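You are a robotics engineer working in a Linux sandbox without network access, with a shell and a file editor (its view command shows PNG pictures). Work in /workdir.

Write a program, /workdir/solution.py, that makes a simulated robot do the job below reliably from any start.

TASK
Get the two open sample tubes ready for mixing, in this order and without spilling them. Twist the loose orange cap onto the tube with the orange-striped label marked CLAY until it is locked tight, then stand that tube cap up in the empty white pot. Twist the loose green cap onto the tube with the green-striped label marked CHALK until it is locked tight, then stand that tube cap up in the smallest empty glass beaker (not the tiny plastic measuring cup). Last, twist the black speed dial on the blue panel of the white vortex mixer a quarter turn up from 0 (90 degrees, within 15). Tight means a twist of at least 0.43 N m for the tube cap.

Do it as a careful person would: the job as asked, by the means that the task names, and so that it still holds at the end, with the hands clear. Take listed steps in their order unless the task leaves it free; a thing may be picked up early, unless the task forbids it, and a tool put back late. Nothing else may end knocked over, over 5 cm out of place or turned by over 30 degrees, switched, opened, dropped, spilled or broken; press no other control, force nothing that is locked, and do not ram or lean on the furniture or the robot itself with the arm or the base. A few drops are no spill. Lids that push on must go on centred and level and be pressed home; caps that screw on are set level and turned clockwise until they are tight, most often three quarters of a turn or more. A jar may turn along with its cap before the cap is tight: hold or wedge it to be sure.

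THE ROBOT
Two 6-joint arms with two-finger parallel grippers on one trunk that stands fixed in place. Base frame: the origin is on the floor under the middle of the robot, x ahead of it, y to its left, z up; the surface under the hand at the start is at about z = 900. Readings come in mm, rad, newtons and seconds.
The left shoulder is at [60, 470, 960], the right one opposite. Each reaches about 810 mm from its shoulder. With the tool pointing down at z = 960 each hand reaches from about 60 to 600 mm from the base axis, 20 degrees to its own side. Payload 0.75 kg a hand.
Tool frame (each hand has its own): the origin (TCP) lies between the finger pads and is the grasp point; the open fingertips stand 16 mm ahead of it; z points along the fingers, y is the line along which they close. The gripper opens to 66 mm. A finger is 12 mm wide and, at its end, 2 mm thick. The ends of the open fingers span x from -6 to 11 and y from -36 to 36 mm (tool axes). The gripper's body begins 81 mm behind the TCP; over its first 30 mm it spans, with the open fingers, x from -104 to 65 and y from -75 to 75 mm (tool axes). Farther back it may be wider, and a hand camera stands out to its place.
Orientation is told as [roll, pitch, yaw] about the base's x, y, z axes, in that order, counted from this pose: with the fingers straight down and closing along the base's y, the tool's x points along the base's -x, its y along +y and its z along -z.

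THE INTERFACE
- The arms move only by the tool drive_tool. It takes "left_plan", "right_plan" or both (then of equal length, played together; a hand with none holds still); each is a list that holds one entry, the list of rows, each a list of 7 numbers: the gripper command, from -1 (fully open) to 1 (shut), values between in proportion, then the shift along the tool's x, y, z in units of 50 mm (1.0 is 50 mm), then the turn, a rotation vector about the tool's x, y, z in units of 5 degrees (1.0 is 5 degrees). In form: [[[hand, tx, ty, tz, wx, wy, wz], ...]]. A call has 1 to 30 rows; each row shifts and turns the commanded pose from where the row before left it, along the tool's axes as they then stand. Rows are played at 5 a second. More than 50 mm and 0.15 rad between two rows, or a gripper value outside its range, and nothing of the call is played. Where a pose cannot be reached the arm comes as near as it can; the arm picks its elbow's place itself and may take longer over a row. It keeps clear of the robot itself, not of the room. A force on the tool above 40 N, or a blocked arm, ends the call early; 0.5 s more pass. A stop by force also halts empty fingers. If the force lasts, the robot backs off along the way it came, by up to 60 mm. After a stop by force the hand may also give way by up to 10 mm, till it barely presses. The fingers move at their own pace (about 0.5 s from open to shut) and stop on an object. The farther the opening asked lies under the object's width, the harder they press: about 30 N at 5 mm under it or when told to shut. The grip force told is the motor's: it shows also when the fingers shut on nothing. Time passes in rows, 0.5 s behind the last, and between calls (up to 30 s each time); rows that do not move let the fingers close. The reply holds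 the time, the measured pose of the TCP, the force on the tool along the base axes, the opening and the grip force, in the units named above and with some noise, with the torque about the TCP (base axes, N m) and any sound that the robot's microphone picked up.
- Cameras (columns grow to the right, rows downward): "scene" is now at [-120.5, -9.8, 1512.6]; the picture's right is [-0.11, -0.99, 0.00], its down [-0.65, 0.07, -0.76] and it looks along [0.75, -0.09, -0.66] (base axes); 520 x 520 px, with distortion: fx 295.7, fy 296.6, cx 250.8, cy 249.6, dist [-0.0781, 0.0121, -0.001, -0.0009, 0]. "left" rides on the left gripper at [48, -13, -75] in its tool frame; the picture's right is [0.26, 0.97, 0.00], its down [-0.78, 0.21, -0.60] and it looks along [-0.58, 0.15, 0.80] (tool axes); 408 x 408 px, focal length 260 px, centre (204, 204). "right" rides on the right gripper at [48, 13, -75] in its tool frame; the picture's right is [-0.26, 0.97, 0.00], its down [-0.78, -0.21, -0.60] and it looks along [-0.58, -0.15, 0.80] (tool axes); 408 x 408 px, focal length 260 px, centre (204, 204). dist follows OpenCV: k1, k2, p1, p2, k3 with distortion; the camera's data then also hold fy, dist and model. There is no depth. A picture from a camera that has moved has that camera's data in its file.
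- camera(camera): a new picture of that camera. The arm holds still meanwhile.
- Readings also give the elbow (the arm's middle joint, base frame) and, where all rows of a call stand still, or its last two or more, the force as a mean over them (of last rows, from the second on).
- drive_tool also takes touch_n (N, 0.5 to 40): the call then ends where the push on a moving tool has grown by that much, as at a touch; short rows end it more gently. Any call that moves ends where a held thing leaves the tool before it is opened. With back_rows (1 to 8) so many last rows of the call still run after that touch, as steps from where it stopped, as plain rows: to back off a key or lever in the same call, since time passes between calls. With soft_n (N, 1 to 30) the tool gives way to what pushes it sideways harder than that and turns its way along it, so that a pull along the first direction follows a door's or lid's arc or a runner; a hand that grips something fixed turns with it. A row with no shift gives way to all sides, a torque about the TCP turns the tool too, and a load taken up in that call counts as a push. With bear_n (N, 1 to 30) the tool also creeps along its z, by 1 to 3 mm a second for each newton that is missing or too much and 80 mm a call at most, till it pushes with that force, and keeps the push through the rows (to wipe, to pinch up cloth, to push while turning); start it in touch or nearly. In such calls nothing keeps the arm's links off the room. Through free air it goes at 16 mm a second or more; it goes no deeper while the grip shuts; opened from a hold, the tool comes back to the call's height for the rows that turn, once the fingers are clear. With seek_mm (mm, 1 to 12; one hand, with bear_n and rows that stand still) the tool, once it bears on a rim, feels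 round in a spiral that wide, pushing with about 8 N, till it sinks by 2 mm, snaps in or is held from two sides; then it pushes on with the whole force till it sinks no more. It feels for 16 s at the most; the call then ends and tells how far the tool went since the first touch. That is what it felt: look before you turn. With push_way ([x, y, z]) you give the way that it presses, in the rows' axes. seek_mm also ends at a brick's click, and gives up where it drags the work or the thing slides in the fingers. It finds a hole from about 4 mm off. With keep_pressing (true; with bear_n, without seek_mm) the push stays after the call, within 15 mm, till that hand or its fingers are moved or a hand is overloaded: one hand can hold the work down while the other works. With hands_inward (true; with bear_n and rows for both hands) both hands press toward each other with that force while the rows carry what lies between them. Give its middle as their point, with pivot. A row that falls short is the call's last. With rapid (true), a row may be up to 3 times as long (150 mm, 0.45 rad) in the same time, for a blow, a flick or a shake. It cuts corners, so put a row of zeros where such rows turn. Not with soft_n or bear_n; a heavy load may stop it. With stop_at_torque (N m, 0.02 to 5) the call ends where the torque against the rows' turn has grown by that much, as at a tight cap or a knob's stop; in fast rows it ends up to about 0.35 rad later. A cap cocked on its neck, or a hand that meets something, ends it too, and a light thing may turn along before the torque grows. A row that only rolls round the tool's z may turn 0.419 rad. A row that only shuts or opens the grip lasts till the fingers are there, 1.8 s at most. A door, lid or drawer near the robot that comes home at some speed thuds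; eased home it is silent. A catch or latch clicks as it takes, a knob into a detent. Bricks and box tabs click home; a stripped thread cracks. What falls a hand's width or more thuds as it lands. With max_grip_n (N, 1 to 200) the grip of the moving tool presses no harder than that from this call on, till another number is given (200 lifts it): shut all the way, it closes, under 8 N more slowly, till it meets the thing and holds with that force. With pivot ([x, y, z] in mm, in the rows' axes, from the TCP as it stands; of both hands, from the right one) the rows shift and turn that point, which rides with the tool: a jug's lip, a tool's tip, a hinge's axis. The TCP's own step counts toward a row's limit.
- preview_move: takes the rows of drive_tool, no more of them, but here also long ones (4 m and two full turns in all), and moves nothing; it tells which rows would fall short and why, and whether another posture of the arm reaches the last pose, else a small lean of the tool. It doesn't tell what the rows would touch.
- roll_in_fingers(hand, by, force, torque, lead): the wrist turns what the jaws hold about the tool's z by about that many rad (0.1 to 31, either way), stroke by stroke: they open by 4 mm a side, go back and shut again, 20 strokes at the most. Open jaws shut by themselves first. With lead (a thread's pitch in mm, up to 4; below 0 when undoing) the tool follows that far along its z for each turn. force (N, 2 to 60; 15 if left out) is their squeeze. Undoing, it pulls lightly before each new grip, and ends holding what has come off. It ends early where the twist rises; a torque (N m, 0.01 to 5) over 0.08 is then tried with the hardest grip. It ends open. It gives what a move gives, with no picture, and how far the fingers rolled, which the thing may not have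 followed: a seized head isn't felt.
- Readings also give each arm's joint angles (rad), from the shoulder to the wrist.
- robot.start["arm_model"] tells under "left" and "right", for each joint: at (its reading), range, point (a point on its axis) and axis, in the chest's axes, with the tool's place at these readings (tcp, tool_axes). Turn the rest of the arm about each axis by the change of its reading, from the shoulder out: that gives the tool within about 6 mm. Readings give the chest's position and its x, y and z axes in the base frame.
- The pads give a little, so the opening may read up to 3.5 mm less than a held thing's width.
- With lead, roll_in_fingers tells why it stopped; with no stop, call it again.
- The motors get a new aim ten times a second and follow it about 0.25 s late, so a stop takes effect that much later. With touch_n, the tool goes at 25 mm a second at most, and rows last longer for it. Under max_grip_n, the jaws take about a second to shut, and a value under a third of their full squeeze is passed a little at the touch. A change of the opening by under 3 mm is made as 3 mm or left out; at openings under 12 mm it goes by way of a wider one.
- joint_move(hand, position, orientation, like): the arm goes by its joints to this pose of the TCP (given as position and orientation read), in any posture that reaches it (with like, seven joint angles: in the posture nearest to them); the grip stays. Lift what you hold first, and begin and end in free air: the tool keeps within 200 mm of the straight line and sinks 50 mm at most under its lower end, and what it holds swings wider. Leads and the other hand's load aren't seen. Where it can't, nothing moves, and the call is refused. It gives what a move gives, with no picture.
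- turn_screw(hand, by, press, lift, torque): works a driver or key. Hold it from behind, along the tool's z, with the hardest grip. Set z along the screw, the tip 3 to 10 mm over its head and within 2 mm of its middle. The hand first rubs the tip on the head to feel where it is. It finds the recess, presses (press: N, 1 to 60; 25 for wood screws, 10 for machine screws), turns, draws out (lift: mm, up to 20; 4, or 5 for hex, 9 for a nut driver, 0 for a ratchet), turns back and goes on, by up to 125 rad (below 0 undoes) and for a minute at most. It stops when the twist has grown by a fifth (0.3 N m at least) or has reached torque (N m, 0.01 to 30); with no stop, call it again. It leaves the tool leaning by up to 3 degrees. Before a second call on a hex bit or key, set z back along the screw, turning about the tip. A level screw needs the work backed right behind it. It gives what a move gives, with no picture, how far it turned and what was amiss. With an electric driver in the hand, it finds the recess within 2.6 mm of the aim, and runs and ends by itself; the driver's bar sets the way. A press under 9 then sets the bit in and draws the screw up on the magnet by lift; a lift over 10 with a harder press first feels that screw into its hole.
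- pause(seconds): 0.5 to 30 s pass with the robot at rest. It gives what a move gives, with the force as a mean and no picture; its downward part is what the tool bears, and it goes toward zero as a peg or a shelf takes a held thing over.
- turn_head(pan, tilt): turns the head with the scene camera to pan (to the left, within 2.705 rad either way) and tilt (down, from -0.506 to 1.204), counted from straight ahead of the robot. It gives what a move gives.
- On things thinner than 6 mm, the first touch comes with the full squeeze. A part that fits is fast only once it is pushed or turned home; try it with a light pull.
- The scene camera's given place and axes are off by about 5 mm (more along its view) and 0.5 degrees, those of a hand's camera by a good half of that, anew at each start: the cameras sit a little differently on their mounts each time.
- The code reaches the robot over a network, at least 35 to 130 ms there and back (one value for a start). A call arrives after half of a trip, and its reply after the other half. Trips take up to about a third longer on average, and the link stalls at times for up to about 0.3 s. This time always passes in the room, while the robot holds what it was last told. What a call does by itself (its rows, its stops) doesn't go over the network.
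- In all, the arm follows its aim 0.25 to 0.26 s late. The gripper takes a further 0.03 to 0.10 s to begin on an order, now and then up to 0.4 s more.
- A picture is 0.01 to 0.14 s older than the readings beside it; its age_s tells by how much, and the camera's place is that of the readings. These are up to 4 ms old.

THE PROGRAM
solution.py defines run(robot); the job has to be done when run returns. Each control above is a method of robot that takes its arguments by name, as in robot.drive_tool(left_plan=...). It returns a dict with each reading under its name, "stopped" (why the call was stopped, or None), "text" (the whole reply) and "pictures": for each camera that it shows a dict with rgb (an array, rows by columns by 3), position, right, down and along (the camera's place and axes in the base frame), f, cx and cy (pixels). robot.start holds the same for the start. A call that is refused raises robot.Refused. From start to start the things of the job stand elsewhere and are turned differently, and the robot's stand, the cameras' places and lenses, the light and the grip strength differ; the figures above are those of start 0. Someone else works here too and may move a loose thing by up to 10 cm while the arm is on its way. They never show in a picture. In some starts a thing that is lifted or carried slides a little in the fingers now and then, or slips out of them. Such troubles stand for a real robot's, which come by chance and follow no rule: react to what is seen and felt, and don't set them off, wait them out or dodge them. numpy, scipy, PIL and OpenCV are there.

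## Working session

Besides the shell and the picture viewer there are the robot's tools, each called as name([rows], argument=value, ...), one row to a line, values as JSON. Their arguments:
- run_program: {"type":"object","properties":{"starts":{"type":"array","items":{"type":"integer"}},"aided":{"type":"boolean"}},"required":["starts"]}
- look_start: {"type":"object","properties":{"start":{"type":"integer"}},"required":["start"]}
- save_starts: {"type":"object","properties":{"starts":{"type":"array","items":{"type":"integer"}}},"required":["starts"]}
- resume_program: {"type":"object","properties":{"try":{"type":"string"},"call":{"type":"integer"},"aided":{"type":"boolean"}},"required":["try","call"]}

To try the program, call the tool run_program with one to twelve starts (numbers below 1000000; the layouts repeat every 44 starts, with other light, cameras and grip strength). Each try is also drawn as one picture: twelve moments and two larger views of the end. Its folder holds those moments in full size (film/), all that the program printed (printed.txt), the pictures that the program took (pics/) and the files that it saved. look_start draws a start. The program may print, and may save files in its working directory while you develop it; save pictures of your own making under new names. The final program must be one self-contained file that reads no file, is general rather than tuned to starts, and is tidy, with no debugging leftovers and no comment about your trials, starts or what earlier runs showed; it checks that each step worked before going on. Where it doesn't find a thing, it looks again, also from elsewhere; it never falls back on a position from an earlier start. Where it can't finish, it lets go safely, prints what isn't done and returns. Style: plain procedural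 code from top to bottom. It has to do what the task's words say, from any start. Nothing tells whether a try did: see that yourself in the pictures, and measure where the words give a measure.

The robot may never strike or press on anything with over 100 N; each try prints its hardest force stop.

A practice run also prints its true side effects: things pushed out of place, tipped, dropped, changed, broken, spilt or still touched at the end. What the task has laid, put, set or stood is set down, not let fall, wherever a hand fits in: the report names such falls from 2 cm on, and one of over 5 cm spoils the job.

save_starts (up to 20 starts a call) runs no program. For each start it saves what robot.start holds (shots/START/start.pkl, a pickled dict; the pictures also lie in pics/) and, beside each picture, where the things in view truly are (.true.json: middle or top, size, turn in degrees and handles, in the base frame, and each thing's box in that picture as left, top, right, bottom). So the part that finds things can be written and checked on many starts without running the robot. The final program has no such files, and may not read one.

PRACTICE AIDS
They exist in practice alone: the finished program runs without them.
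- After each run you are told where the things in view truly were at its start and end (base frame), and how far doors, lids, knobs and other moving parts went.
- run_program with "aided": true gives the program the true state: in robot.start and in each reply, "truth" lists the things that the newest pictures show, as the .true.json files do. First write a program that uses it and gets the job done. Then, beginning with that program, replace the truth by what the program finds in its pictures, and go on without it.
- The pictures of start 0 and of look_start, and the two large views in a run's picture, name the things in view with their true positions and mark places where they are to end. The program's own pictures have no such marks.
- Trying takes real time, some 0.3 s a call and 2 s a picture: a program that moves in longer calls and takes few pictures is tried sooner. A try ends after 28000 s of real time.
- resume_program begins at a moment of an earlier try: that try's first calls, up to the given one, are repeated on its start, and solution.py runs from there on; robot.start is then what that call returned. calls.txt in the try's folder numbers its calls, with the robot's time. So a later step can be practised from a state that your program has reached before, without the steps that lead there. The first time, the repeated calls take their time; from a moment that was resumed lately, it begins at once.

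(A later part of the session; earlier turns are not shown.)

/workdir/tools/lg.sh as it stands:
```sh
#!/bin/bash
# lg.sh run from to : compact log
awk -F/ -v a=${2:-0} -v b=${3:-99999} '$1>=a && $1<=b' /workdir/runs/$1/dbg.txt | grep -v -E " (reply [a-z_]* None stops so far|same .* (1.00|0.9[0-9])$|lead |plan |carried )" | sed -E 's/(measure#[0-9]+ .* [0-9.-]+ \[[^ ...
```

run_program(starts=[8823,8844,8845,8846,8847,8852,8856,8859,8877,8878,8879,8883])

```text
start 8823: the program ran to its end; ended at 520 s after 297 calls; force stops 0; side effects: none; picture: runs/045_start8823/film.png
truly, at the start (base frame, mm): sample tube middle [509.0, 85.0, 955.0], turned 16.0 degrees; rod pot middle [592.0, -13.0, 945.0], turned -174.0 degrees; sample tube middle [556.0, 277.0, 955.0], turned -94.0 degrees; small beaker middle [712.0, 125.0, 936.0], turned -83.0 degrees; vortex speed dial middle [643.0, 308.0, 953.0], turned to 0.0 degrees (shut 0.0, open 180.0); tube cap middle [391.0, -340.0, 993.0], turned -110.0 degrees; sample tube middle [391.0, -340.0, 948.0], turned -110.0 degrees; steel nut middle [419.0, -440.0, 902.0], turned -75.0 degrees; tube cap middle [400.0, 220.0, 906.0], turned -90.0 degrees; syringe tip cap middle [440.0, -522.0, 908.0], turned -90.0 degrees; glass beaker middle [458.0, -287.0, 945.0], turned -115.0 degrees; tube cap middle [400.0, 60.0, 906.0], turned -90.0 degrees; run key middle [564.0, -429.0, 945.0], slid to -0.0 (shut 0.0, open 2.0); stop key middle [564.0, -405.0, 945.0], slid to -0.0 (shut 0.0, open 2.0); volume key middle [564.0, -381.0, 945.0], slid to -0.0 (shut 0.0, open 2.0); rate key middle [564.0, -357.0, 945.0], slid to -0.0 (shut 0.0, open 2.0)
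truly, at the end (base frame, mm): sample tube middle [591.0, -9.0, 959.0], turned -18.0 degrees; rod pot middle [592.0, -13.0, 945.0], turned -174.0 degrees; sample tube middle [715.0, 121.0, 959.0], turned -106.0 degrees; small beaker middle [712.0, 125.0, 936.0], turned -83.0 degrees; vortex speed dial middle [643.0, 308.0, 953.0], turned to 87.9 degrees (shut 0.0, open 180.0); tube cap middle [391.0, -340.0, 993.0], turned -110.0 degrees; sample tube middle [391.0, -340.0, 948.0], turned -110.0 degrees; steel nut middle [419.0, -440.0, 902.0], turned -75.0 degrees; glass beaker middle [458.0, -287.0, 945.0], turned -115.0 degrees; syringe tip cap middle [440.0, -522.0, 908.0], turned -90.0 degrees; stop key middle [564.0, -405.0, 945.0], slid to -0.0 (shut 0.0, open 2.0); volume key middle [564.0, -381.0, 945.0], slid to -0.0 (shut 0.0, open 2.0); run key middle [564.0, -429.0, 945.0], slid to -0.0 (shut 0.0, open 2.0); rate key middle [564.0, -357.0, 945.0], slid to -0.0 (shut 0.0, open 2.0); stir dial middle [609.0, 520.0, 951.0], turned to 0.0 degrees (shut 0.0, open 180.0)
truly, parts that move: vortex speed dial turns from 0 (shut) to 180 (open) degrees: 0 at the start, 0 to 87.9 on the way, 87.9 at the end; run key slides from 0 (shut) to 2 (open) mm: -0 at the start, -0 to -0 on the way, -0 at the end; stop key slides from 0 (shut) to 2 (open) mm: -0 at the start, -0 to -0 on the way, -0 at the end; volume key slides from 0 (shut) to 2 (open) mm: -0 at the start, -0 to -0 on the way, -0 at the end; rate key slides from 0 (shut) to 2 (open) mm: -0 at the start, -0 to -0 on the way, -0 at the end; stir dial turns from 0 (shut) to 180 (open) degrees: 0 at the start, 0 to 0 on the way, 0 at the end; vortex cup slides from 0 (shut) to 4 (open) mm: -0 at the start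, -0 to -0 on the way, -0 at the end; heat dial turns from 0 (shut) to 180 (open) degrees: 0 at the start, 0 to 0 on the way, 0 at the end
Done.

start 8844: the program ran to its end; ended at 540 s after 298 calls; force stops 0; side effects: none; picture: runs/045_start8844/film.png
truly, at the start (base frame, mm): sample tube middle [493.0, -131.0, 955.0], turned -156.0 degrees; rod pot middle [605.0, -74.0, 945.0], turned -44.0 degrees; sample tube middle [461.0, -23.0, 955.0], turned 69.0 degrees; small beaker middle [681.0, 67.0, 936.0], turned -46.0 degrees; vortex speed dial middle [593.0, 158.0, 953.0], turned to 0.0 degrees (shut 0.0, open 180.0); tube cap middle [350.0, -90.0, 906.0], turned -90.0 degrees; tube cap middle [350.0, 70.0, 906.0], turned -90.0 degrees; measuring cup middle [542.0, -295.0, 919.0], turned -90.0 degrees; glass beaker middle [408.0, -437.0, 945.0], turned -115.0 degrees; stir dial middle [559.0, 370.0, 951.0], turned to 0.0 degrees (shut 0.0, open 180.0)
truly, at the end (base frame, mm): sample tube middle [604.0, -72.0, 959.0], turned -171.0 degrees; rod pot middle [605.0, -74.0, 945.0], turned -44.0 degrees; sample tube middle [683.0, 65.0, 959.0], turned 55.0 degrees; small beaker middle [681.0, 67.0, 936.0], turned -46.0 degrees; vortex speed dial middle [594.0, 157.0, 953.0], turned to 89.0 degrees (shut 0.0, open 180.0); tube cap middle [341.0, -490.0, 993.0], turned -110.0 degrees; sample tube middle [341.0, -490.0, 948.0], turned -110.0 degrees; glass beaker middle [408.0, -437.0, 945.0], turned -115.0 degrees; rubber stopper middle [403.0, -454.0, 922.0], turned -90.0 degrees; steel nut middle [369.0, -590.0, 902.0], turned -75.0 degrees; rate key middle [514.0, -507.0, 945.0], slid to -0.0 (shut 0.0, open 2.0); stir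 dial middle [559.0, 370.0, 951.0], turned to 0.0 degrees (shut 0.0, open 180.0); volume key middle [514.0, -531.0, 945.0], slid to -0.0 (shut 0.0, open 2.0); heat dial middle [559.0, 470.0, 951.0], turned to 0.0 degrees (shut 0.0, open 180.0); stop key middle [514.0, -555.0, 945.0], slid to -0.0 (shut 0.0, open 2.0); run key middle [514.0, -579.0, 945.0], slid to -0.0 (shut 0.0, open 2.0)
truly, parts that move: vortex speed dial turns from 0 (shut) to 180 (open) degrees: 0 at the start, 0 to 89 on the way, 89 at the end; stir dial turns from 0 (shut) to 180 (open) degrees: 0 at the start, 0 to 0 on the way, 0 at the end; heat dial turns from 0 (shut) to 180 (open) degrees: 0 at the start, 0 to 0 on the way, 0 at the end; rate key slides from 0 (shut) to 2 (open) mm: -0 at the start, -0 to -0 on the way, -0 at the end; volume key slides from 0 (shut) to 2 (open) mm: -0 at the start, -0 to -0 on the way, -0 at the end; stop key slides from 0 (shut) to 2 (open) mm: -0 at the start, -0 to -0 on the way, -0 at the end; run key slides from 0 (shut) to 2 (open) mm: -0 at the start, -0 to -0 on the way, -0 at the end; vortex cup slides from 0 (shut) to 4 (open) mm: -0 at the start, -0 to -0 on the way, -0 at the end
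Done.

start 8845: the program ran to its end; ended at 490 s after 279 calls; force stops 0; side effects: none; picture: runs/045_start8845/film.png
truly, at the start (base frame, mm): sample tube middle [402.0, -116.0, 955.0], turned -111.0 degrees; rod pot middle [569.0, -108.0, 945.0], turned 144.0 degrees; sample tube middle [430.0, 287.0, 955.0], turned 125.0 degrees; small beaker middle [622.0, 103.0, 936.0], turned -149.0 degrees; vortex speed dial middle [593.0, 208.0, 953.0], turned to 0.0 degrees (shut 0.0, open 180.0); tube cap middle [341.0, -440.0, 993.0], turned -110.0 degrees; sample tube middle [341.0, -440.0, 948.0], turned -110.0 degrees; glass beaker middle [408.0, -387.0, 945.0], turned -115.0 degrees; rubber stopper middle [403.0, -403.0, 922.0], turned -90.0 degrees; steel nut middle [369.0, -540.0, 902.0], turned -75.0 degrees; tube cap middle [350.0, 120.0, 906.0], turned -90.0 degrees; volume key middle [514.0, -481.0, 945.0], slid to -0.0 (shut 0.0, open 2.0); rate key middle [514.0, -457.0, 945.0], slid to -0.0 (shut 0.0, open 2.0); stop key middle [514.0, -505.0, 945.0], slid to -0.0 (shut 0.0, open 2.0); syringe tip cap middle [390.0, -622.0, 908.0], turned -90.0 degrees; run key middle [514.0, -529.0, 945.0], slid to -0.0 (shut 0.0, open 2.0)
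truly, at the end (base frame, mm): sample tube middle [570.0, -109.0, 959.0], turned -150.0 degrees; rod pot middle [569.0, -108.0, 945.0], turned 144.0 degrees; sample tube middle [624.0, 103.0, 959.0], turned 77.0 degrees; small beaker middle [622.0, 103.0, 936.0], turned -149.0 degrees; vortex speed dial middle [593.0, 207.0, 953.0], turned to 90.2 degrees (shut 0.0, open 180.0); tube cap middle [341.0, -440.0, 993.0], turned -110.0 degrees; sample tube middle [341.0, -440.0, 948.0], turned -110.0 degrees; glass beaker middle [408.0, -387.0, 945.0], turned -115.0 degrees; rubber stopper middle [403.0, -403.0, 922.0], turned -90.0 degrees; steel nut middle [369.0, -540.0, 902.0], turned -75.0 degrees; rate key middle [514.0, -457.0, 945.0], slid to -0.0 (shut 0.0, open 2.0); volume key middle [514.0, -481.0, 945.0], slid to -0.0 (shut 0.0, open 2.0); stop key middle [514.0, -505.0, 945.0], slid to -0.0 (shut 0.0, open 2.0); stir dial middle [559.0, 420.0, 951.0], turned to 0.0 degrees (shut 0.0, open 180.0); run key middle [514.0, -529.0, 945.0], slid to -0.0 (shut 0.0, open 2.0); syringe tip cap middle [390.0, -622.0, 908.0], turned -90.0 degrees
truly, parts that move: vortex speed dial turns from 0 (shut) to 180 (open) degrees: 0 at the start, 0 to 90.2 on the way, 90.2 at the end; volume key slides from 0 (shut) to 2 (open) mm: -0 at the start, -0 to -0 on the way, -0 at the end; rate key slides from 0 (shut) to 2 (open) mm: -0 at the start, -0 to -0 on the way, -0 at the end; stop key slides from 0 (shut) to 2 (open) mm: -0 at the start, -0 to -0 on the way, -0 at the end; run key slides from 0 (shut) to 2 (open) mm: -0 at the start, -0 to -0 on the way, -0 at the end; stir dial turns from 0 (shut) to 180 (open) degrees: 0 at the start, 0 to 0 on the way, 0 at the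 end; vortex cup slides from 0 (shut) to 4 (open) mm: -0 at the start, -0 to -0 on the way, -0 at the end; heat dial turns from 0 (shut) to 180 (open) degrees: 0 at the start, 0 to 0 on the way, 0 at the end
Done.

start 8846: the program ran to its end; ended at 544 s after 302 calls; force stops 0; side effects: none; picture: runs/045_start8846/film.png
truly, at the start (base frame, mm): sample tube middle [454.0, -370.0, 955.0], turned 76.0 degrees; rod pot middle [676.0, -140.0, 945.0], turned -173.0 degrees; sample tube middle [413.0, 16.0, 955.0], turned 56.0 degrees; small beaker middle [518.0, -136.0, 936.0], turned -108.0 degrees; vortex speed dial middle [593.0, 58.0, 953.0], turned to 0.0 degrees (shut 0.0, open 180.0); tube cap middle [350.0, -190.0, 906.0], turned -90.0 degrees; tube cap middle [350.0, -30.0, 906.0], turned -90.0 degrees; heat dial middle [559.0, 370.0, 951.0], turned to 0.0 degrees (shut 0.0, open 180.0); beaker with blue crystals middle [580.0, 485.0, 947.0], turned -90.0 degrees; large beaker middle [595.0, 590.0, 956.0], turned -90.0 degrees; stir dial middle [559.0, 270.0, 951.0], turned to 0.0 degrees (shut 0.0, open 180.0); measuring cup middle [542.0, -395.0, 919.0], turned -90.0 degrees; glass beaker middle [408.0, -537.0, 945.0], turned -115.0 degrees; tube cap middle [341.0, -590.0, 993.0], turned -110.0 degrees
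truly, at the end (base frame, mm): sample tube middle [677.0, -137.0, 959.0], turned 67.0 degrees; rod pot middle [676.0, -140.0, 945.0], turned -173.0 degrees; sample tube middle [517.0, -136.0, 959.0], turned 14.0 degrees; small beaker middle [518.0, -136.0, 936.0], turned -108.0 degrees; vortex speed dial middle [593.0, 57.0, 953.0], turned to 88.6 degrees (shut 0.0, open 180.0); tube cap middle [341.0, -590.0, 993.0], turned -110.0 degrees; glass beaker middle [408.0, -537.0, 945.0], turned -115.0 degrees; sample tube middle [341.0, -590.0, 948.0], turned -110.0 degrees; rubber stopper middle [403.0, -553.0, 922.0], turned -90.0 degrees; heat dial middle [559.0, 370.0, 951.0], turned to 0.0 degrees (shut 0.0, open 180.0); measuring cup middle [542.0, -395.0, 919.0], turned -90.0 degrees; stir dial middle [559.0, 270.0, 951.0], turned to 0.0 degrees (shut 0.0, open 180.0); tube cap middle [517.0, -136.0, 1011.0], turned -160.0 degrees; rate key middle [514.0, -607.0, 945.0], slid to -0.0 (shut 0.0, open 2.0); beaker with blue crystals middle [580.0, 485.0, 947.0], turned -90.0 degrees; volume key middle [514.0, -631.0, 945.0], slid to -0.0 (shut 0.0, open 2.0)
truly, parts that move: vortex speed dial turns from 0 (shut) to 180 (open) degrees: 0 at the start, 0 to 88.6 on the way, 88.6 at the end; heat dial turns from 0 (shut) to 180 (open) degrees: 0 at the start, 0 to 0 on the way, 0 at the end; stir dial turns from 0 (shut) to 180 (open) degrees: 0 at the start, 0 to 0 on the way, 0 at the end; vortex cup slides from 0 (shut) to 4 (open) mm: -0 at the start, -0 to -0 on the way, -0 at the end; rate key slides from 0 (shut) to 2 (open) mm: -0 at the start, -0 to -0 on the way, -0 at the end; volume key slides from 0 (shut) to 2 (open) mm: -0 at the start, -0 to -0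 on the way, -0 at the end; stop key slides from 0 (shut) to 2 (open) mm: -0 at the start, -0 to -0 on the way, -0 at the end; run key slides from 0 (shut) to 2 (open) mm: -0 at the start, -0 to -0 on the way, -0 at the end
Done.

start 8847: the program ran to its end; ended at 522 s after 299 calls; force stops 0; side effects: none; picture: runs/045_start8847/film.png
truly, at the start (base frame, mm): sample tube middle [373.0, -249.0, 955.0], turned 103.0 degrees; rod pot middle [550.0, -182.0, 945.0], turned 157.0 degrees; sample tube middle [491.0, 26.0, 955.0], turned -132.0 degrees; small beaker middle [655.0, -79.0, 936.0], turned 162.0 degrees; vortex speed dial middle [593.0, 158.0, 953.0], turned to 0.0 degrees (shut 0.0, open 180.0); tube cap middle [350.0, 70.0, 906.0], turned -90.0 degrees; tube cap middle [350.0, -90.0, 906.0], turned -90.0 degrees; tube cap middle [341.0, -490.0, 993.0], turned -110.0 degrees; glass beaker middle [408.0, -437.0, 945.0], turned -115.0 degrees; measuring cup middle [542.0, -295.0, 919.0], turned -90.0 degrees; rubber stopper middle [403.0, -453.0, 922.0], turned -90.0 degrees; sample tube middle [341.0, -490.0, 948.0], turned -110.0 degrees; vortex cup middle [673.0, 180.0, 994.0], slid to -0.0 (shut 0.0, open 4.0)
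truly, at the end (base frame, mm): sample tube middle [551.0, -181.0, 959.0], turned 97.0 degrees; rod pot middle [550.0, -182.0, 945.0], turned 157.0 degrees; sample tube middle [656.0, -81.0, 959.0], turned -178.0 degrees; small beaker middle [655.0, -79.0, 936.0], turned 162.0 degrees; vortex speed dial middle [593.0, 157.0, 953.0], turned to 89.7 degrees (shut 0.0, open 180.0); tube cap middle [341.0, -490.0, 993.0], turned -110.0 degrees; sample tube middle [341.0, -490.0, 948.0], turned -110.0 degrees; glass beaker middle [408.0, -437.0, 945.0], turned -115.0 degrees; rubber stopper middle [403.0, -453.0, 922.0], turned -90.0 degrees; steel nut middle [369.0, -590.0, 902.0], turned -75.0 degrees; volume key middle [514.0, -531.0, 945.0], slid to -0.0 (shut 0.0, open 2.0); stir dial middle [559.0, 370.0, 951.0], turned to 0.0 degrees (shut 0.0, open 180.0); stop key middle [514.0, -555.0, 945.0], slid to -0.0 (shut 0.0, open 2.0); heat dial middle [559.0, 470.0, 951.0], turned to 0.0 degrees (shut 0.0, open 180.0); run key middle [514.0, -579.0, 945.0], slid to -0.0 (shut 0.0, open 2.0); tube cap middle [551.0, -181.0, 1011.0], turned 124.0 degrees
truly, parts that move: vortex speed dial turns from 0 (shut) to 180 (open) degrees: 0 at the start, 0 to 89.7 on the way, 89.7 at the end; vortex cup slides from 0 (shut) to 4 (open) mm: -0 at the start, -0 to -0 on the way, -0 at the end; stir dial turns from 0 (shut) to 180 (open) degrees: 0 at the start, 0 to 0 on the way, 0 at the end; heat dial turns from 0 (shut) to 180 (open) degrees: 0 at the start, 0 to 0 on the way, 0 at the end; rate key slides from 0 (shut) to 2 (open) mm: -0 at the start, -0 to -0 on the way, -0 at the end; volume key slides from 0 (shut) to 2 (open) mm: -0 at the start, -0 to -0 on the way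, -0 at the end; stop key slides from 0 (shut) to 2 (open) mm: -0 at the start, -0 to -0 on the way, -0 at the end; run key slides from 0 (shut) to 2 (open) mm: -0 at the start, -0 to -0 on the way, -0 at the end
Done.

start 8852: the program ran to its end; ended at 523 s after 303 calls; force stops 0; side effects: none; picture: runs/045_start8852/film.png
truly, at the start (base frame, mm): sample tube middle [476.0, -193.0, 955.0], turned -100.0 degrees; rod pot middle [592.0, -172.0, 945.0], turned -104.0 degrees; sample tube middle [509.0, 168.0, 955.0], turned 1.0 degrees; small beaker middle [539.0, 21.0, 936.0], turned -58.0 degrees; vortex speed dial middle [593.0, 158.0, 953.0], turned to 0.0 degrees (shut 0.0, open 180.0); tube cap middle [350.0, -90.0, 906.0], turned -90.0 degrees; tube cap middle [350.0, 70.0, 906.0], turned -90.0 degrees; tube cap middle [341.0, -490.0, 993.0], turned -110.0 degrees; measuring cup middle [542.0, -295.0, 919.0], turned -90.0 degrees; glass beaker middle [408.0, -437.0, 945.0], turned -115.0 degrees; sample tube middle [341.0, -490.0, 948.0], turned -110.0 degrees
truly, at the end (base frame, mm): sample tube middle [590.0, -170.0, 959.0], turned -124.0 degrees; rod pot middle [592.0, -172.0, 945.0], turned -104.0 degrees; sample tube middle [540.0, 18.0, 959.0], turned -36.0 degrees; small beaker middle [539.0, 21.0, 936.0], turned -58.0 degrees; vortex speed dial middle [593.0, 158.0, 953.0], turned to 89.3 degrees (shut 0.0, open 180.0); tube cap middle [341.0, -490.0, 993.0], turned -110.0 degrees; sample tube middle [341.0, -490.0, 948.0], turned -110.0 degrees; glass beaker middle [408.0, -437.0, 945.0], turned -115.0 degrees; rubber stopper middle [403.0, -454.0, 922.0], turned -90.0 degrees; steel nut middle [369.0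, -590.0, 902.0], turned -75.0 degrees; rate key middle [514.0, -507.0, 945.0], slid to -0.0 (shut 0.0, open 2.0); stir dial middle [559.0, 370.0, 951.0], turned to 0.0 degrees (shut 0.0, open 180.0); volume key middle [514.0, -531.0, 945.0], slid to -0.0 (shut 0.0, open 2.0); heat dial middle [559.0, 470.0, 951.0], turned to 0.0 degrees (shut 0.0, open 180.0); stop key middle [514.0, -555.0, 945.0], slid to -0.0 (shut 0.0, open 2.0); run key middle [514.0, -579.0, 945.0], slid to -0.0 (shut 0.0, open 2.0)
truly, parts that move: vortex speed dial turns from 0 (shut) to 180 (open) degrees: 0 at the start, 0 to 89.3 on the way, 89.3 at the end; stir dial turns from 0 (shut) to 180 (open) degrees: 0 at the start, 0 to 0 on the way, 0 at the end; heat dial turns from 0 (shut) to 180 (open) degrees: 0 at the start, 0 to 0 on the way, 0 at the end; rate key slides from 0 (shut) to 2 (open) mm: -0 at the start, -0 to -0 on the way, -0 at the end; volume key slides from 0 (shut) to 2 (open) mm: -0 at the start, -0 to -0 on the way, -0 at the end; stop key slides from 0 (shut) to 2 (open) mm: -0 at the start, -0 to -0 on the way, -0 at the end; run key slides from 0 (shut) to 2 (open) mm: -0 at the start, -0 to -0 on the way, -0 at the end; vortex cup slides from 0 (shut) to 4 (open) mm: -0 at the start, -0 to -0 on the way, -0 at the end
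Done.

start 8856: the program ran to its end; ended at 493 s after 289 calls; force stops 0; side effects: none; picture: runs/045_start8856/film.png
truly, at the start (base frame, mm): sample tube middle [469.0, 14.0, 955.0], turned 34.0 degrees; rod pot middle [647.0, -137.0, 945.0], turned -130.0 degrees; sample tube middle [359.0, 153.0, 955.0], turned -128.0 degrees; small beaker middle [585.0, 65.0, 936.0], turned 116.0 degrees; vortex speed dial middle [593.0, 158.0, 953.0], turned to 0.0 degrees (shut 0.0, open 180.0); tube cap middle [341.0, -490.0, 993.0], turned -110.0 degrees; sample tube middle [341.0, -490.0, 948.0], turned -110.0 degrees; glass beaker middle [408.0, -437.0, 945.0], turned -115.0 degrees; rubber stopper middle [403.0, -453.0, 922.0], turned -90.0 degrees; steel nut middle [369.0, -590.0, 902.0], turned -75.0 degrees; tube cap middle [350.0, 70.0, 906.0], turned -90.0 degrees; rate key middle [514.0, -507.0, 945.0], slid to -0.0 (shut 0.0, open 2.0); volume key middle [514.0, -531.0, 945.0], slid to -0.0 (shut 0.0, open 2.0); stop key middle [514.0, -555.0, 945.0], slid to -0.0 (shut 0.0, open 2.0); run key middle [514.0, -579.0, 945.0], slid to -0.0 (shut 0.0, open 2.0); syringe tip cap middle [390.0, -672.0, 908.0], turned -90.0 degrees
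truly, at the end (base frame, mm): sample tube middle [648.0, -138.0, 959.0], turned -7.0 degrees; rod pot middle [647.0, -137.0, 945.0], turned -130.0 degrees; sample tube middle [588.0, 64.0, 959.0], turned -150.0 degrees; small beaker middle [585.0, 65.0, 936.0], turned 116.0 degrees; vortex speed dial middle [592.0, 158.0, 953.0], turned to 86.9 degrees (shut 0.0, open 180.0); tube cap middle [341.0, -490.0, 993.0], turned -110.0 degrees; sample tube middle [341.0, -490.0, 948.0], turned -110.0 degrees; glass beaker middle [408.0, -437.0, 945.0], turned -115.0 degrees; rubber stopper middle [403.0, -453.0, 922.0], turned -90.0 degrees; rate key middle [514.0, -507.0, 945.0], slid to -0.0 (shut 0.0, open 2.0); steel nut middle [369.0, -590.0, 902.0], turned -75.0 degrees; volume key middle [514.0, -531.0, 945.0], slid to -0.0 (shut 0.0, open 2.0); stir dial middle [559.0, 370.0, 951.0], turned to 0.0 degrees (shut 0.0, open 180.0); heat dial middle [559.0, 470.0, 951.0], turned to 0.0 degrees (shut 0.0, open 180.0); stop key middle [514.0, -555.0, 945.0], slid to -0.0 (shut 0.0, open 2.0); run key middle [514.0, -579.0, 945.0], slid to -0.0 (shut 0.0, open 2.0)
truly, parts that move: vortex speed dial turns from 0 (shut) to 180 (open) degrees: 0 at the start, 0 to 86.9 on the way, 86.9 at the end; rate key slides from 0 (shut) to 2 (open) mm: -0 at the start, -0 to -0 on the way, -0 at the end; volume key slides from 0 (shut) to 2 (open) mm: -0 at the start, -0 to -0 on the way, -0 at the end; stop key slides from 0 (shut) to 2 (open) mm: -0 at the start, -0 to -0 on the way, -0 at the end; run key slides from 0 (shut) to 2 (open) mm: -0 at the start, -0 to -0 on the way, -0 at the end; stir dial turns from 0 (shut) to 180 (open) degrees: 0 at the start, 0 to 0 on the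 way, 0 at the end; heat dial turns from 0 (shut) to 180 (open) degrees: 0 at the start, 0 to 0 on the way, 0 at the end; vortex cup slides from 0 (shut) to 4 (open) mm: -0 at the start, -0 to -0 on the way, -0 at the end
Done.

start 8859: the program ran to its end; ended at 617 s after 327 calls; force stops 0; side effects: none; picture: runs/045_start8859/film.png
truly, at the start (base frame, mm): sample tube middle [473.0, -113.0, 955.0], turned 79.0 degrees; rod pot middle [571.0, -28.0, 945.0], turned 128.0 degrees; sample tube middle [502.0, 57.0, 955.0], turned -84.0 degrees; small beaker middle [660.0, -52.0, 936.0], turned 106.0 degrees; vortex speed dial middle [593.0, 158.0, 953.0], turned to 0.0 degrees (shut 0.0, open 180.0); tube cap middle [350.0, -90.0, 906.0], turned -90.0 degrees; tube cap middle [350.0, 70.0, 906.0], turned -90.0 degrees; measuring cup middle [542.0, -295.0, 919.0], turned -90.0 degrees; tube cap middle [341.0, -490.0, 993.0], turned -110.0 degrees; glass beaker middle [408.0, -437.0, 945.0], turned -115.0 degrees
truly, at the end (base frame, mm): sample tube middle [571.0, -29.0, 959.0], turned 65.0 degrees; rod pot middle [571.0, -28.0, 945.0], turned 128.0 degrees; sample tube middle [661.0, -52.0, 959.0], turned -123.0 degrees; small beaker middle [660.0, -52.0, 936.0], turned 106.0 degrees; vortex speed dial middle [593.0, 158.0, 953.0], turned to 88.6 degrees (shut 0.0, open 180.0); tube cap middle [341.0, -490.0, 993.0], turned -110.0 degrees; sample tube middle [341.0, -490.0, 948.0], turned -110.0 degrees; glass beaker middle [408.0, -437.0, 945.0], turned -115.0 degrees; rubber stopper middle [403.0, -454.0, 922.0], turned -90.0 degrees; rate key middle [514.0, -507.0, 945.0], slid to -0.0 (shut 0.0, open 2.0); steel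 nut middle [369.0, -590.0, 902.0], turned -75.0 degrees; volume key middle [514.0, -531.0, 945.0], slid to -0.0 (shut 0.0, open 2.0); stir dial middle [559.0, 370.0, 951.0], turned to 0.0 degrees (shut 0.0, open 180.0); heat dial middle [559.0, 470.0, 951.0], turned to 0.0 degrees (shut 0.0, open 180.0); stop key middle [514.0, -555.0, 945.0], slid to -0.0 (shut 0.0, open 2.0); run key middle [514.0, -579.0, 945.0], slid to -0.0 (shut 0.0, open 2.0)
truly, parts that move: vortex speed dial turns from 0 (shut) to 180 (open) degrees: 0 at the start, 0 to 88.6 on the way, 88.6 at the end; stir dial turns from 0 (shut) to 180 (open) degrees: 0 at the start, 0 to 0 on the way, 0 at the end; heat dial turns from 0 (shut) to 180 (open) degrees: 0 at the start, 0 to 0 on the way, 0 at the end; rate key slides from 0 (shut) to 2 (open) mm: -0 at the start, -0 to -0 on the way, -0 at the end; volume key slides from 0 (shut) to 2 (open) mm: -0 at the start, -0 to -0 on the way, -0 at the end; stop key slides from 0 (shut) to 2 (open) mm: -0 at the start, -0 to -0 on the way, -0 at the end; run key slides from 0 (shut) to 2 (open) mm: -0 at the start, -0 to -0 on the way, -0 at the end; vortex cup slides from 0 (shut) to 4 (open) mm: -0 at the start, -0 to -0 on the way, -0 at the end
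Done.

start 8877: the program ran to its end; ended at 698 s after 408 calls; force stops 0; side effects: none; picture: runs/045_start8877/film.png
truly, at the start (base frame, mm): sample tube middle [422.0, -234.0, 955.0], turned 41.0 degrees; rod pot middle [520.0, -37.0, 945.0], turned -82.0 degrees; sample tube middle [381.0, 120.0, 955.0], turned -101.0 degrees; small beaker middle [673.0, 68.0, 936.0], turned -12.0 degrees; vortex speed dial middle [593.0, 158.0, 953.0], turned to 0.0 degrees (shut 0.0, open 180.0); tube cap middle [350.0, 70.0, 906.0], turned -90.0 degrees; tube cap middle [350.0, -90.0, 906.0], turned -90.0 degrees; measuring cup middle [542.0, -295.0, 919.0], turned -90.0 degrees; tube cap middle [341.0, -490.0, 993.0], turned -110.0 degrees; glass beaker middle [408.0, -437.0, 945.0], turned -115.0 degrees; stir dial middle [559.0, 370.0, 951.0], turned to 0.0 degrees (shut 0.0, open 180.0); vortex cup middle [673.0, 180.0, 994.0], slid to -0.0 (shut 0.0, open 4.0); sample tube middle [341.0, -490.0, 948.0], turned -110.0 degrees
truly, at the end (base frame, mm): sample tube middle [518.0, -37.0, 959.0], turned 29.0 degrees; rod pot middle [520.0, -37.0, 945.0], turned -82.0 degrees; sample tube middle [391.0, 150.0, 916.0], turned 154.0 degrees; small beaker middle [673.0, 68.0, 936.0], turned -12.0 degrees; vortex speed dial middle [593.0, 158.0, 953.0], turned to 0.0 degrees (shut 0.0, open 180.0); tube cap middle [341.0, -490.0, 993.0], turned -110.0 degrees; sample tube middle [341.0, -490.0, 948.0], turned -110.0 degrees; glass beaker middle [408.0, -437.0, 945.0], turned -115.0 degrees; rubber stopper middle [403.0, -454.0, 922.0], turned -90.0 degrees; rate key middle [514.0, -507.0, 945.0], slid to -0.0 (shut 0.0, open 2.0);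 steel nut middle [369.0, -590.0, 902.0], turned -75.0 degrees; volume key middle [514.0, -531.0, 945.0], slid to -0.0 (shut 0.0, open 2.0); stir dial middle [559.0, 370.0, 951.0], turned to 0.0 degrees (shut 0.0, open 180.0); tube cap middle [416.0, 195.0, 918.0], turned -27.0 degrees; heat dial middle [559.0, 470.0, 951.0], turned to 0.0 degrees (shut 0.0, open 180.0); stop key middle [514.0, -555.0, 945.0], slid to -0.0 (shut 0.0, open 2.0)
truly, parts that move: vortex speed dial turns from 0 (shut) to 180 (open) degrees: 0 at the start, 0 to 0 on the way, 0 at the end; stir dial turns from 0 (shut) to 180 (open) degrees: 0 at the start, 0 to 0 on the way, 0 at the end; vortex cup slides from 0 (shut) to 4 (open) mm: -0 at the start, -0 to -0 on the way, -0 at the end; heat dial turns from 0 (shut) to 180 (open) degrees: 0 at the start, 0 to 0 on the way, 0 at the end; rate key slides from 0 (shut) to 2 (open) mm: -0 at the start, -0 to -0 on the way, -0 at the end; volume key slides from 0 (shut) to 2 (open) mm: -0 at the start, -0 to -0 on the way, -0 at the end; stop key slides from 0 (shut) to 2 (open) mm: -0 at the start, -0 to -0 on the way, -0 at the end; run key slides from 0 (shut) to 2 (open) mm: -0 at the start, -0 to -0 on the way, -0 at the end
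screw_on the left arm can't reach [ 371.  116. 1034.]
rise the left arm can't reach [ 366.  121. 1040.]
screw_on the CHALK tube isn't where it was
screw_on can't find the CHALK tube
screw_on can't find the CHALK tube
screw_on can't find the CHALK tube
Not done: the green cap isn't tight on the CHALK tube; the CHALK tube doesn't stand in the beaker; the dial isn't set

start 8878: the program ran to its end; ended at 520 s after 299 calls; force stops 0; side effects: none; picture: runs/045_start8878/film.png
truly, at the start (base frame, mm): sample tube middle [344.0, -165.0, 955.0], turned -5.0 degrees; rod pot middle [643.0, -142.0, 945.0], turned -149.0 degrees; sample tube middle [447.0, 51.0, 955.0], turned 110.0 degrees; small beaker middle [595.0, -13.0, 936.0], turned 98.0 degrees; vortex speed dial middle [593.0, 158.0, 953.0], turned to 0.0 degrees (shut 0.0, open 180.0); tube cap middle [350.0, -90.0, 906.0], turned -90.0 degrees; heat dial middle [559.0, 470.0, 951.0], turned to 0.0 degrees (shut 0.0, open 180.0); tube cap middle [350.0, 70.0, 906.0], turned -90.0 degrees; stir dial middle [559.0, 370.0, 951.0], turned to 0.0 degrees (shut 0.0, open 180.0); beaker with blue crystals middle [580.0, 585.0, 947.0], turned -90.0 degrees; tube cap middle [341.0, -490.0, 993.0], turned -110.0 degrees; glass beaker middle [408.0, -437.0, 945.0], turned -115.0 degrees; measuring cup middle [542.0, -295.0, 919.0], turned -90.0 degrees; large beaker middle [595.0, 690.0, 956.0], turned -90.0 degrees; hotplate stirrer middle [653.0, 420.0, 945.0], turned -90.0 degrees; sample tube middle [341.0, -490.0, 948.0], turned -110.0 degrees
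truly, at the end (base frame, mm): sample tube middle [644.0, -140.0, 959.0], turned -41.0 degrees; rod pot middle [642.0, -142.0, 945.0], turned -149.0 degrees; sample tube middle [599.0, -15.0, 959.0], turned 74.0 degrees; small beaker middle [595.0, -13.0, 936.0], turned 98.0 degrees; vortex speed dial middle [593.0, 158.0, 953.0], turned to 87.9 degrees (shut 0.0, open 180.0); tube cap middle [341.0, -490.0, 993.0], turned -110.0 degrees; sample tube middle [341.0, -490.0, 948.0], turned -110.0 degrees; glass beaker middle [408.0, -437.0, 945.0], turned -115.0 degrees; rubber stopper middle [403.0, -454.0, 922.0], turned -90.0 degrees; steel nut middle [369.0, -590.0, 902.0], turned -75.0 degrees; rate key middle [514.0, -507.0, 945.0], slid to -0.0 (shut 0.0, open 2.0); volume key middle [514.0, -531.0, 945.0], slid to -0.0 (shut 0.0, open 2.0); stir dial middle [559.0, 370.0, 951.0], turned to 0.0 degrees (shut 0.0, open 180.0); stop key middle [514.0, -555.0, 945.0], slid to -0.0 (shut 0.0, open 2.0); heat dial middle [559.0, 470.0, 951.0], turned to 0.0 degrees (shut 0.0, open 180.0); run key middle [514.0, -579.0, 945.0], slid to -0.0 (shut 0.0, open 2.0)
truly, parts that move: vortex speed dial turns from 0 (shut) to 180 (open) degrees: 0 at the start, 0 to 87.9 on the way, 87.9 at the end; heat dial turns from 0 (shut) to 180 (open) degrees: 0 at the start, 0 to 0 on the way, 0 at the end; stir dial turns from 0 (shut) to 180 (open) degrees: 0 at the start, 0 to 0 on the way, 0 at the end; rate key slides from 0 (shut) to 2 (open) mm: -0 at the start, -0 to -0 on the way, -0 at the end; volume key slides from 0 (shut) to 2 (open) mm: -0 at the start, -0 to -0 on the way, -0 at the end; stop key slides from 0 (shut) to 2 (open) mm: -0 at the start, -0 to -0 on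 the way, -0 at the end; run key slides from 0 (shut) to 2 (open) mm: -0 at the start, -0 to -0 on the way, -0 at the end; vortex cup slides from 0 (shut) to 4 (open) mm: -0 at the start, -0 to -0 on the way, -0 at the end
Done.

start 8879: the program ran to its end; ended at 525 s after 302 calls; force stops 0; side effects: none; picture: runs/045_start8879/film.png
truly, at the start (base frame, mm): sample tube middle [503.0, -167.0, 955.0], turned -167.0 degrees; rod pot middle [631.0, -251.0, 945.0], turned 159.0 degrees; sample tube middle [452.0, -104.0, 955.0], turned -106.0 degrees; small beaker middle [657.0, -160.0, 936.0], turned -100.0 degrees; vortex speed dial middle [593.0, 58.0, 953.0], turned to 0.0 degrees (shut 0.0, open 180.0); tube cap middle [350.0, -190.0, 906.0], turned -90.0 degrees; tube cap middle [350.0, -30.0, 906.0], turned -90.0 degrees; heat dial middle [559.0, 370.0, 951.0], turned to 0.0 degrees (shut 0.0, open 180.0); beaker with blue crystals middle [580.0, 485.0, 947.0], turned -90.0 degrees; large beaker middle [595.0, 590.0, 956.0], turned -90.0 degrees; stir dial middle [559.0, 270.0, 951.0], turned to 0.0 degrees (shut 0.0, open 180.0); measuring cup middle [542.0, -395.0, 919.0], turned -90.0 degrees; tube cap middle [341.0, -590.0, 993.0], turned -110.0 degrees; glass beaker middle [408.0, -537.0, 945.0], turned -115.0 degrees; sample tube middle [341.0, -590.0, 948.0], turned -110.0 degrees
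truly, at the end (base frame, mm): sample tube middle [630.0, -251.0, 959.0], turned 162.0 degrees; rod pot middle [631.0, -251.0, 945.0], turned 159.0 degrees; sample tube middle [656.0, -161.0, 959.0], turned -154.0 degrees; small beaker middle [657.0, -160.0, 936.0], turned -100.0 degrees; vortex speed dial middle [593.0, 58.0, 953.0], turned to 87.7 degrees (shut 0.0, open 180.0); tube cap middle [341.0, -590.0, 993.0], turned -110.0 degrees; sample tube middle [341.0, -590.0, 948.0], turned -110.0 degrees; glass beaker middle [408.0, -537.0, 945.0], turned -115.0 degrees; rubber stopper middle [403.0, -554.0, 922.0], turned -90.0 degrees; heat dial middle [559.0, 370.0, 951.0], turned to 0.0 degrees (shut 0.0, open 180.0); measuring cup middle [542.0, -395.0, 919.0], turned -90.0 degrees; stir dial middle [559.0, 270.0, 951.0], turned to 0.0 degrees (shut 0.0, open 180.0); rate key middle [514.0, -607.0, 945.0], slid to -0.0 (shut 0.0, open 2.0); beaker with blue crystals middle [580.0, 485.0, 947.0], turned -90.0 degrees; volume key middle [514.0, -631.0, 945.0], slid to -0.0 (shut 0.0, open 2.0); tube cap middle [630.0, -251.0, 1011.0], turned 112.0 degrees
truly, parts that move: vortex speed dial turns from 0 (shut) to 180 (open) degrees: 0 at the start, 0 to 87.7 on the way, 87.7 at the end; heat dial turns from 0 (shut) to 180 (open) degrees: 0 at the start, 0 to 0 on the way, 0 at the end; stir dial turns from 0 (shut) to 180 (open) degrees: 0 at the start, 0 to 0 on the way, 0 at the end; rate key slides from 0 (shut) to 2 (open) mm: -0 at the start, -0 to -0 on the way, -0 at the end; volume key slides from 0 (shut) to 2 (open) mm: -0 at the start, -0 to -0 on the way, -0 at the end; stop key slides from 0 (shut) to 2 (open) mm: -0 at the start, -0 to -0 on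 the way, -0 at the end; vortex cup slides from 0 (shut) to 4 (open) mm: -0 at the start, -0 to -0 on the way, -0 at the end; run key slides from 0 (shut) to 2 (open) mm: -0 at the start, -0 to -0 on the way, -0 at the end
Done.

start 8883: the program ran to its end; ended at 555 s after 322 calls; force stops 0; side effects: none; picture: runs/045_start8883/film.png
truly, at the start (base frame, mm): sample tube middle [511.0, -253.0, 955.0], turned -59.0 degrees; rod pot middle [623.0, -297.0, 945.0], turned -148.0 degrees; sample tube middle [486.0, -74.0, 955.0], turned -75.0 degrees; small beaker middle [713.0, -156.0, 936.0], turned 99.0 degrees; vortex speed dial middle [643.0, 8.0, 953.0], turned to 0.0 degrees (shut 0.0, open 180.0); tube cap middle [400.0, -240.0, 906.0], turned -90.0 degrees; tube cap middle [400.0, -80.0, 906.0], turned -90.0 degrees; beaker with blue crystals middle [630.0, 435.0, 947.0], turned -90.0 degrees; heat dial middle [609.0, 320.0, 951.0], turned to 0.0 degrees (shut 0.0, open 180.0); large beaker middle [645.0, 540.0, 956.0], turned -90.0 degrees
truly, at the end (base frame, mm): sample tube middle [625.0, -291.0, 959.0], turned -83.0 degrees; rod pot middle [623.0, -297.0, 945.0], turned -148.0 degrees; sample tube middle [716.0, -156.0, 959.0], turned -110.0 degrees; small beaker middle [713.0, -156.0, 936.0], turned 99.0 degrees; vortex speed dial middle [642.0, 10.0, 953.0], turned to 91.4 degrees (shut 0.0, open 180.0); tube cap middle [391.0, -640.0, 993.0], turned -110.0 degrees; sample tube middle [391.0, -640.0, 948.0], turned -110.0 degrees; glass beaker middle [458.0, -587.0, 945.0], turned -115.0 degrees; tube cap middle [625.0, -291.0, 1011.0], turned 94.0 degrees; heat dial middle [609.0, 320.0, 951.0], turned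 to 0.0 degrees (shut 0.0, open 180.0); measuring cup middle [592.0, -445.0, 919.0], turned -90.0 degrees; beaker with blue crystals middle [630.0, 435.0, 947.0], turned -90.0 degrees; stir dial middle [609.0, 220.0, 951.0], turned to 0.0 degrees (shut 0.0, open 180.0)
truly, parts that move: vortex speed dial turns from 0 (shut) to 180 (open) degrees: 0 at the start, 0 to 91.4 on the way, 91.4 at the end; heat dial turns from 0 (shut) to 180 (open) degrees: 0 at the start, 0 to 0 on the way, 0 at the end; stir dial turns from 0 (shut) to 180 (open) degrees: 0 at the start, 0 to 0 on the way, 0 at the end; vortex cup slides from 0 (shut) to 4 (open) mm: -0 at the start, -0 to -0 on the way, -0 at the end; dial turns from 0 (shut) to 355 (open) degrees: 0 at the start, 0 to 0 on the way, 0 at the end; rate key slides from 0 (shut) to 2 (open) mm: -0 at the start, -0 to -0 on the way, -0 at the end; volume key slides from 0 (shut) to 2 (open) mm: -0 at the start, -0 to -0 on the way, -0 at the end; syringe drawer slides from 0 (shut) to 340 (open) mm: 0 at the start, 0 to 0 on the way, 0 at the end
Done.
```

```bash
cd /workdir; grep -n -E "STEP|TROUBLE|stances|calibration" runs/045_start8877/dbg.txt | cut -c1-260 | head -16; n=$(grep -m1 TROUBLE runs/045_start8877/dbg.txt | cut -d/ -f1); W=200 tools/lg.sh 045_start8877 $((n-40)) $((n+14))
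```

```text
1:3/3 STEP calibrate ()
38:44/83 calibration (([-2.9,0.6,0.5,11.3,6.6,-9.2] [1.1,-4.6,-1.6] [-0.018,-0.144,-0.059] [0.5,0.,-1.1]) ([1.3,-0.,0.5,-1.4,0.4,-0.2] [-4.4,1.,0.2] [-0.373,0.192,-0.] [6.5,1.8,-6.7])) [0.7,0.2,0.6,0.5,1.,0.3,0.2,0.2,0.3,0.2,0.3,0.7,0.1,0.5,0.2,0.3,0.1,0.2,0.1
39:44/83 STEP screw_on (CLAY tube orange cap)
58:70/170 stances (CLAY tube (right 0.30 0.90 3.14) [410.,-200.,900.]) ((left 0.00 0.08 0.00) (right 0.00 1.57 0.00))
72:90/198 stances None ((left 0.00 0.08 0.00) (right 0.00 1.57 0.00))
98:146/283 STEP stand_in (CLAY tube pot)
105:148/283 stances None ((right -0.30 0.70 3.14) 106 (right -0.30 0.70 3.14))
118:179/331 STEP screw_on (CHALK tube green cap)
124:181/331 stances None ((right 0.00 0.08 0.00) (left 0.00 1.57 -1.50))
148:221/402 TROUBLE screw_on the left arm can't reach [ 371.  116. 1034.]
149:222/403 TROUBLE rise the left arm can't reach [ 366.  121. 1040.]
150:223/409 STEP touch_down (right ([379.2,139.5,967.] [[-0.021,-0.887,0.462],[-0.055,0.462,0.885],[-0.998,-0.007,-0.058]]))
152:231/422 STEP screw_on (CHALK tube green cap)
156:233/422 stances None ((right 0.00 0.08 0.00) None)
158:237/428 TROUBLE screw_on the CHALK tube isn't where it was
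159:240/432 STEP screw_on (CHALK tube green cap)
181/331 survey#60 green[339.,72.] pot[508.,-31.] dial[575.,168.] CLAY [509.,-33.] CHALK[371.,124.] beake[662.,74.]
181/331 stances None ((right 0.00 0.08 0.00) (left 0.00 1.57 -1.50))
184/338 measure#61 cap  0.94 [339.1,72.9,899.8] [-0.,-0.001]
186/341 measure#62 cap  0.93 [339.3,72.8,899.2] [0.,0.001]
190/346 grip green cap left 34.50
193/351 measure#63 tube  0.44 [367.8,125.1,900.1] [-0.008,0.001]
196/359 measure#64 tube  0.53 [368.2,124.3,900.1] [-0.012,0.023]
200/365 grip CHALK tube 24.40
204/372 measure#65 rim  0.62 [369.8,125.6,899.8] [-0.004,-0.01]
204/372 measure#66 cap from below  0.76 [367.3,121.3,1021.5] [0.001,-0.]
205/374 steer [2.,3.2,-5.5] [0.6,0.6,5.6] [1.1,0.2,109.8]
206/374 measure#67 rim  0.66 [368.6,125.3,900.1] [0.006,-0.]
206/374 measure#68 cap from below  0.71 [370.4,125.3,1015.7] [0.009,0.]
207/376 steer [-1.1,-0.,-3.1] [0.,0.4,2.7] [1.1,1.,110.1]
208/376 measure#69 rim  0.71 [368.9,125.2,899.9] [-0.001,-0.001]
208/376 measure#70 cap from below  0.67 [369.,125.3,1012.7] [0.007,0.002]
209/378 steer [-0.2,-0.1,-6.2] [-0.5,0.3,-1.] [0.6,0.8,109.9]
210/378 slide [0.4,-0.,-1.5]
211/379 slide [0.5,-0.3,-4.4]
212/379 reply drive_tool stopped in row 28 (left hand): the torque grew by the amount asked; the commanded pose is  torque stop 28
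212/385 run torque stop 28
218/390 reply drive_tool stopped in row 23 (left hand): the torque grew by the amount asked; the commanded pose is  torque stop 23
218/397 tight stopped in row 23 (left hand): the torque gre 2.78 0.05 34.50 19.70 [369.8,119.1,1018.1] [4.3,-5.1,7.5]
219/400 nip 2.97 0.39
221/402 TROUBLE screw_on the left arm can't reach [ 371.  116. 1034.]
222/403 TROUBLE rise the left arm can't reach [ 366.  121. 1040.]
223/409 STEP touch_down (right ([379.2,139.5,967.] [[-0.021,-0.887,0.462],[-0.055,0.462,0.885],[-0.998,-0.007,-0.058]]))
228/413 down [-0.6,0.4,-1.6]
231/422 STEP screw_on (CHALK tube green cap)
233/422 survey#71 pot[508.,-31.] dial[575.,168.] CLAY [509.,-33.] CHALK[368.,124.] beake[662.,74.]
233/422 stances None ((right 0.00 0.08 0.00) None)
235/425 measure#72 capped tube  0.08 [369.6,127.7,899.7] [-0.003,0.008]
```

```bash
cd /workdir; python3 - <<'E'
import pickle,glob,numpy as np,re
st=pickle.load(open('shots/0/start.pkl','rb'))
print([ (j['range']) for j in st['arm_model']['left']['joints']] if 'joints' in st['arm_model']['left'] else st['arm_model']['left'])
rows=[]
for d in sorted(glob.glob('runs/04[245]_*')):
    L=pickle.load(open(d+'/log.pkl','rb')); cur=[]
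    for n,k,r in L:
        if n=='drive_tool' and 'bear_n' in k:
            h='left' if 'left_plan' in k else 'right'; q=r[h+'_joint angles'][6]*(-1 if h=='left' else 1)
            tot=np.radians(5*sum(x[6] for x in k[h+'_plan'][0])); 
            from scipy.spatial.transform import Rotation as R
            z=(R.from_euler('xyz',r[h+'_orientation']).as_matrix()@np.diag([-1,1,-1.]))[:,2]
            cur.append((k['bear_n'],k.get('stop_at_torque'),q,bool(r['stopped']),-np.dot(r[h+'_ft_torque'],z)))
            if 'stop_at_torque' not in k: rows.append((d[-4:],h[0],cur)); cur=[]
for d,h,c in sorted(rows,key=lambda r:r[2][-1][2]):
    if len(c)!=3 or c[-1][2]>2.55 or c[-1][4]<0.5: print(d,h,' | '.join('%d %.2f%s'%(b,q,'T' if s else '') for b,t,q,s,tw in c),'nip %.2f'%c[-1][4])
A=np.array([[c[-3][2],c[-2][2],c[-1][2],c[-1][4]] for d,h,c in rows]); print(len(A),np.round(np.percentile(A,[0,10,50,90,100],axis=0),2)); print(np.round(np.sort(A[:,1]-A[:,0]),2))
E
```

```text
{'at': [1.04842, 0.41556, 0.0, 0.56845, 0.00035, 2.16752, 1.04632], 'range': [[-3.05433, 3.05433], [-1.81514, 1.22173], [0.0, 0.0], [0.03491, 3.10669], [-3.05433, 3.05433], [-1.8326, 2.19911], [-3.05433, 3.05433]], 'point': [[60.0, 470.0, -48.0], [60.0, 470.0, 0.0], [60.0, 470.0, 0.0], [147.6, 317.8, 250.4], [230.7, 173.5, 361.1], [272.3, 101.3, 416.5], [271.7, 102.2, 311.8]], 'axis': [[0.0, 0.0, -1.0], [0.8666, 0.499, 0.0], [0.0, 0.0, 0.0], [0.8666, 0.499, 0.0], [-0.4156, 0.7217, -0.5536], [0.8667, 0.4988, -0.0003], [0.0052, -0.0085, 1.0]], 'slides': [False, False, False, False, False, False, False], 'tcp': [271.3, 103.0, 216.8], 'tool_axes': [[-1.0, 0.0014, 0.0045], [0.0015, 1.0, 0.0085], [-0.0044, 0.0085, -1.0]]}
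8847 l 4 2.37T | 12 0.23T | 12 0.50 nip 0.36
8825 r 4 1.74T | 12 1.77T | 12 2.03 nip 0.50
8822 l 4 1.64T | 12 1.77T | 12 2.05 nip 0.36
8859 r 4 2.83 | 4 1.73T | 12 1.83T | 12 2.09 nip 0.50
8822 l 4 1.70T | 12 1.89T | 12 2.15 nip 0.45
8823 l 4 1.70T | 12 1.88T | 12 2.16 nip 0.22
8805 l 4 1.75T | 12 1.92T | 12 2.19 nip 0.45
4421 l 4 1.74T | 12 1.87T | 12 2.20 nip 0.37
8883 r 4 1.92T | 12 1.97T | 12 2.24 nip 0.47
8838 l 4 1.72T | 12 1.98T | 12 2.25 nip 0.38
4407 l 4 1.74T | 12 1.96T | 12 2.29 nip 0.42
8877 r 4 1.81T | 12 2.06T | 12 2.32 nip 0.44
4404 r 4 1.95T | 12 2.02T | 12 2.35 nip 0.48
4407 r 4 1.92T | 12 2.02T | 12 2.35 nip 0.42
8846 r 4 1.75T | 12 2.15T | 12 2.40 nip 0.48
8878 l 4 1.70T | 12 2.15T | 12 2.41 nip 0.42
8847 r 4 2.03T | 12 2.16T | 12 2.43 nip 0.46
4414 r 4 1.76T | 12 2.19T | 12 2.51 nip 0.49
4409 l 4 1.77T | 12 2.18T | 12 2.52 nip 0.28
8823 l 4 1.85T | 12 2.26T | 12 2.53 nip 0.41
8845 r 4 1.93T | 12 2.31T | 12 2.57 nip 0.64
8836 r 4 1.98T | 12 2.32T | 12 2.57 nip 0.66
8825 l 4 1.99T | 12 2.33T | 12 2.58 nip 0.52
4416 l 4 1.80T | 12 2.27T | 12 2.58 nip 0.34
8845 l 4 1.97T | 12 2.36T | 12 2.60 nip 0.60
4408 l 4 1.99T | 12 2.35T | 12 2.65 nip 0.61
8883 r 4 1.98T | 12 2.41T | 12 2.66 nip 0.76
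4409 r 4 1.93T | 12 2.34T | 12 2.66 nip 0.64
8878 r 4 2.04T | 12 2.50T | 12 2.75 nip 0.72
8806 r 4 2.12T | 12 2.51T | 12 2.76 nip 0.65
8806 l 4 1.75T | 12 2.47 | 12 2.77 nip 0.44
8856 l 4 1.93T | 12 2.53T | 12 2.79 nip 0.53
4404 l 4 2.16T | 12 2.50T | 12 2.82 nip 0.61
4411 l 4 1.93T | 12 2.58T | 12 2.89 nip 0.54
8831 l 4 2.12T | 12 2.63T | 12 2.90 nip 0.51
8877 l 4 2.14T | 12 2.78T | 12 2.97 nip 0.39
69 [[1.59 0.22 0.5  0.22]
 [1.66 1.82 2.08 0.39]
 [1.8  2.12 2.37 0.58]
 [2.03 2.47 2.75 0.65]
 [2.37 2.78 2.97 0.76]]
[-2.14  0.03  0.04  0.04  0.06  0.06  0.1   0.11  0.11  0.11  0.11  0.13
  0.13  0.13  0.13  0.14  0.16  0.16  0.17  0.18  0.18  0.18  0.18  0.18
  0.19  0.2   0.2   0.22  0.22  0.24  0.25  0.25  0.26  0.26  0.31  0.31
  0.31  0.33  0.33  0.34  0.34  0.34  0.36  0.36  0.38  0.39  0.39  0.4
  0.41  0.41  0.41  0.43  0.43  0.44  0.44  0.46  0.46  0.47  0.47  0.49
  0.5   0.51  0.51  0.52  0.58  0.6   0.64  0.65  0.72]
```

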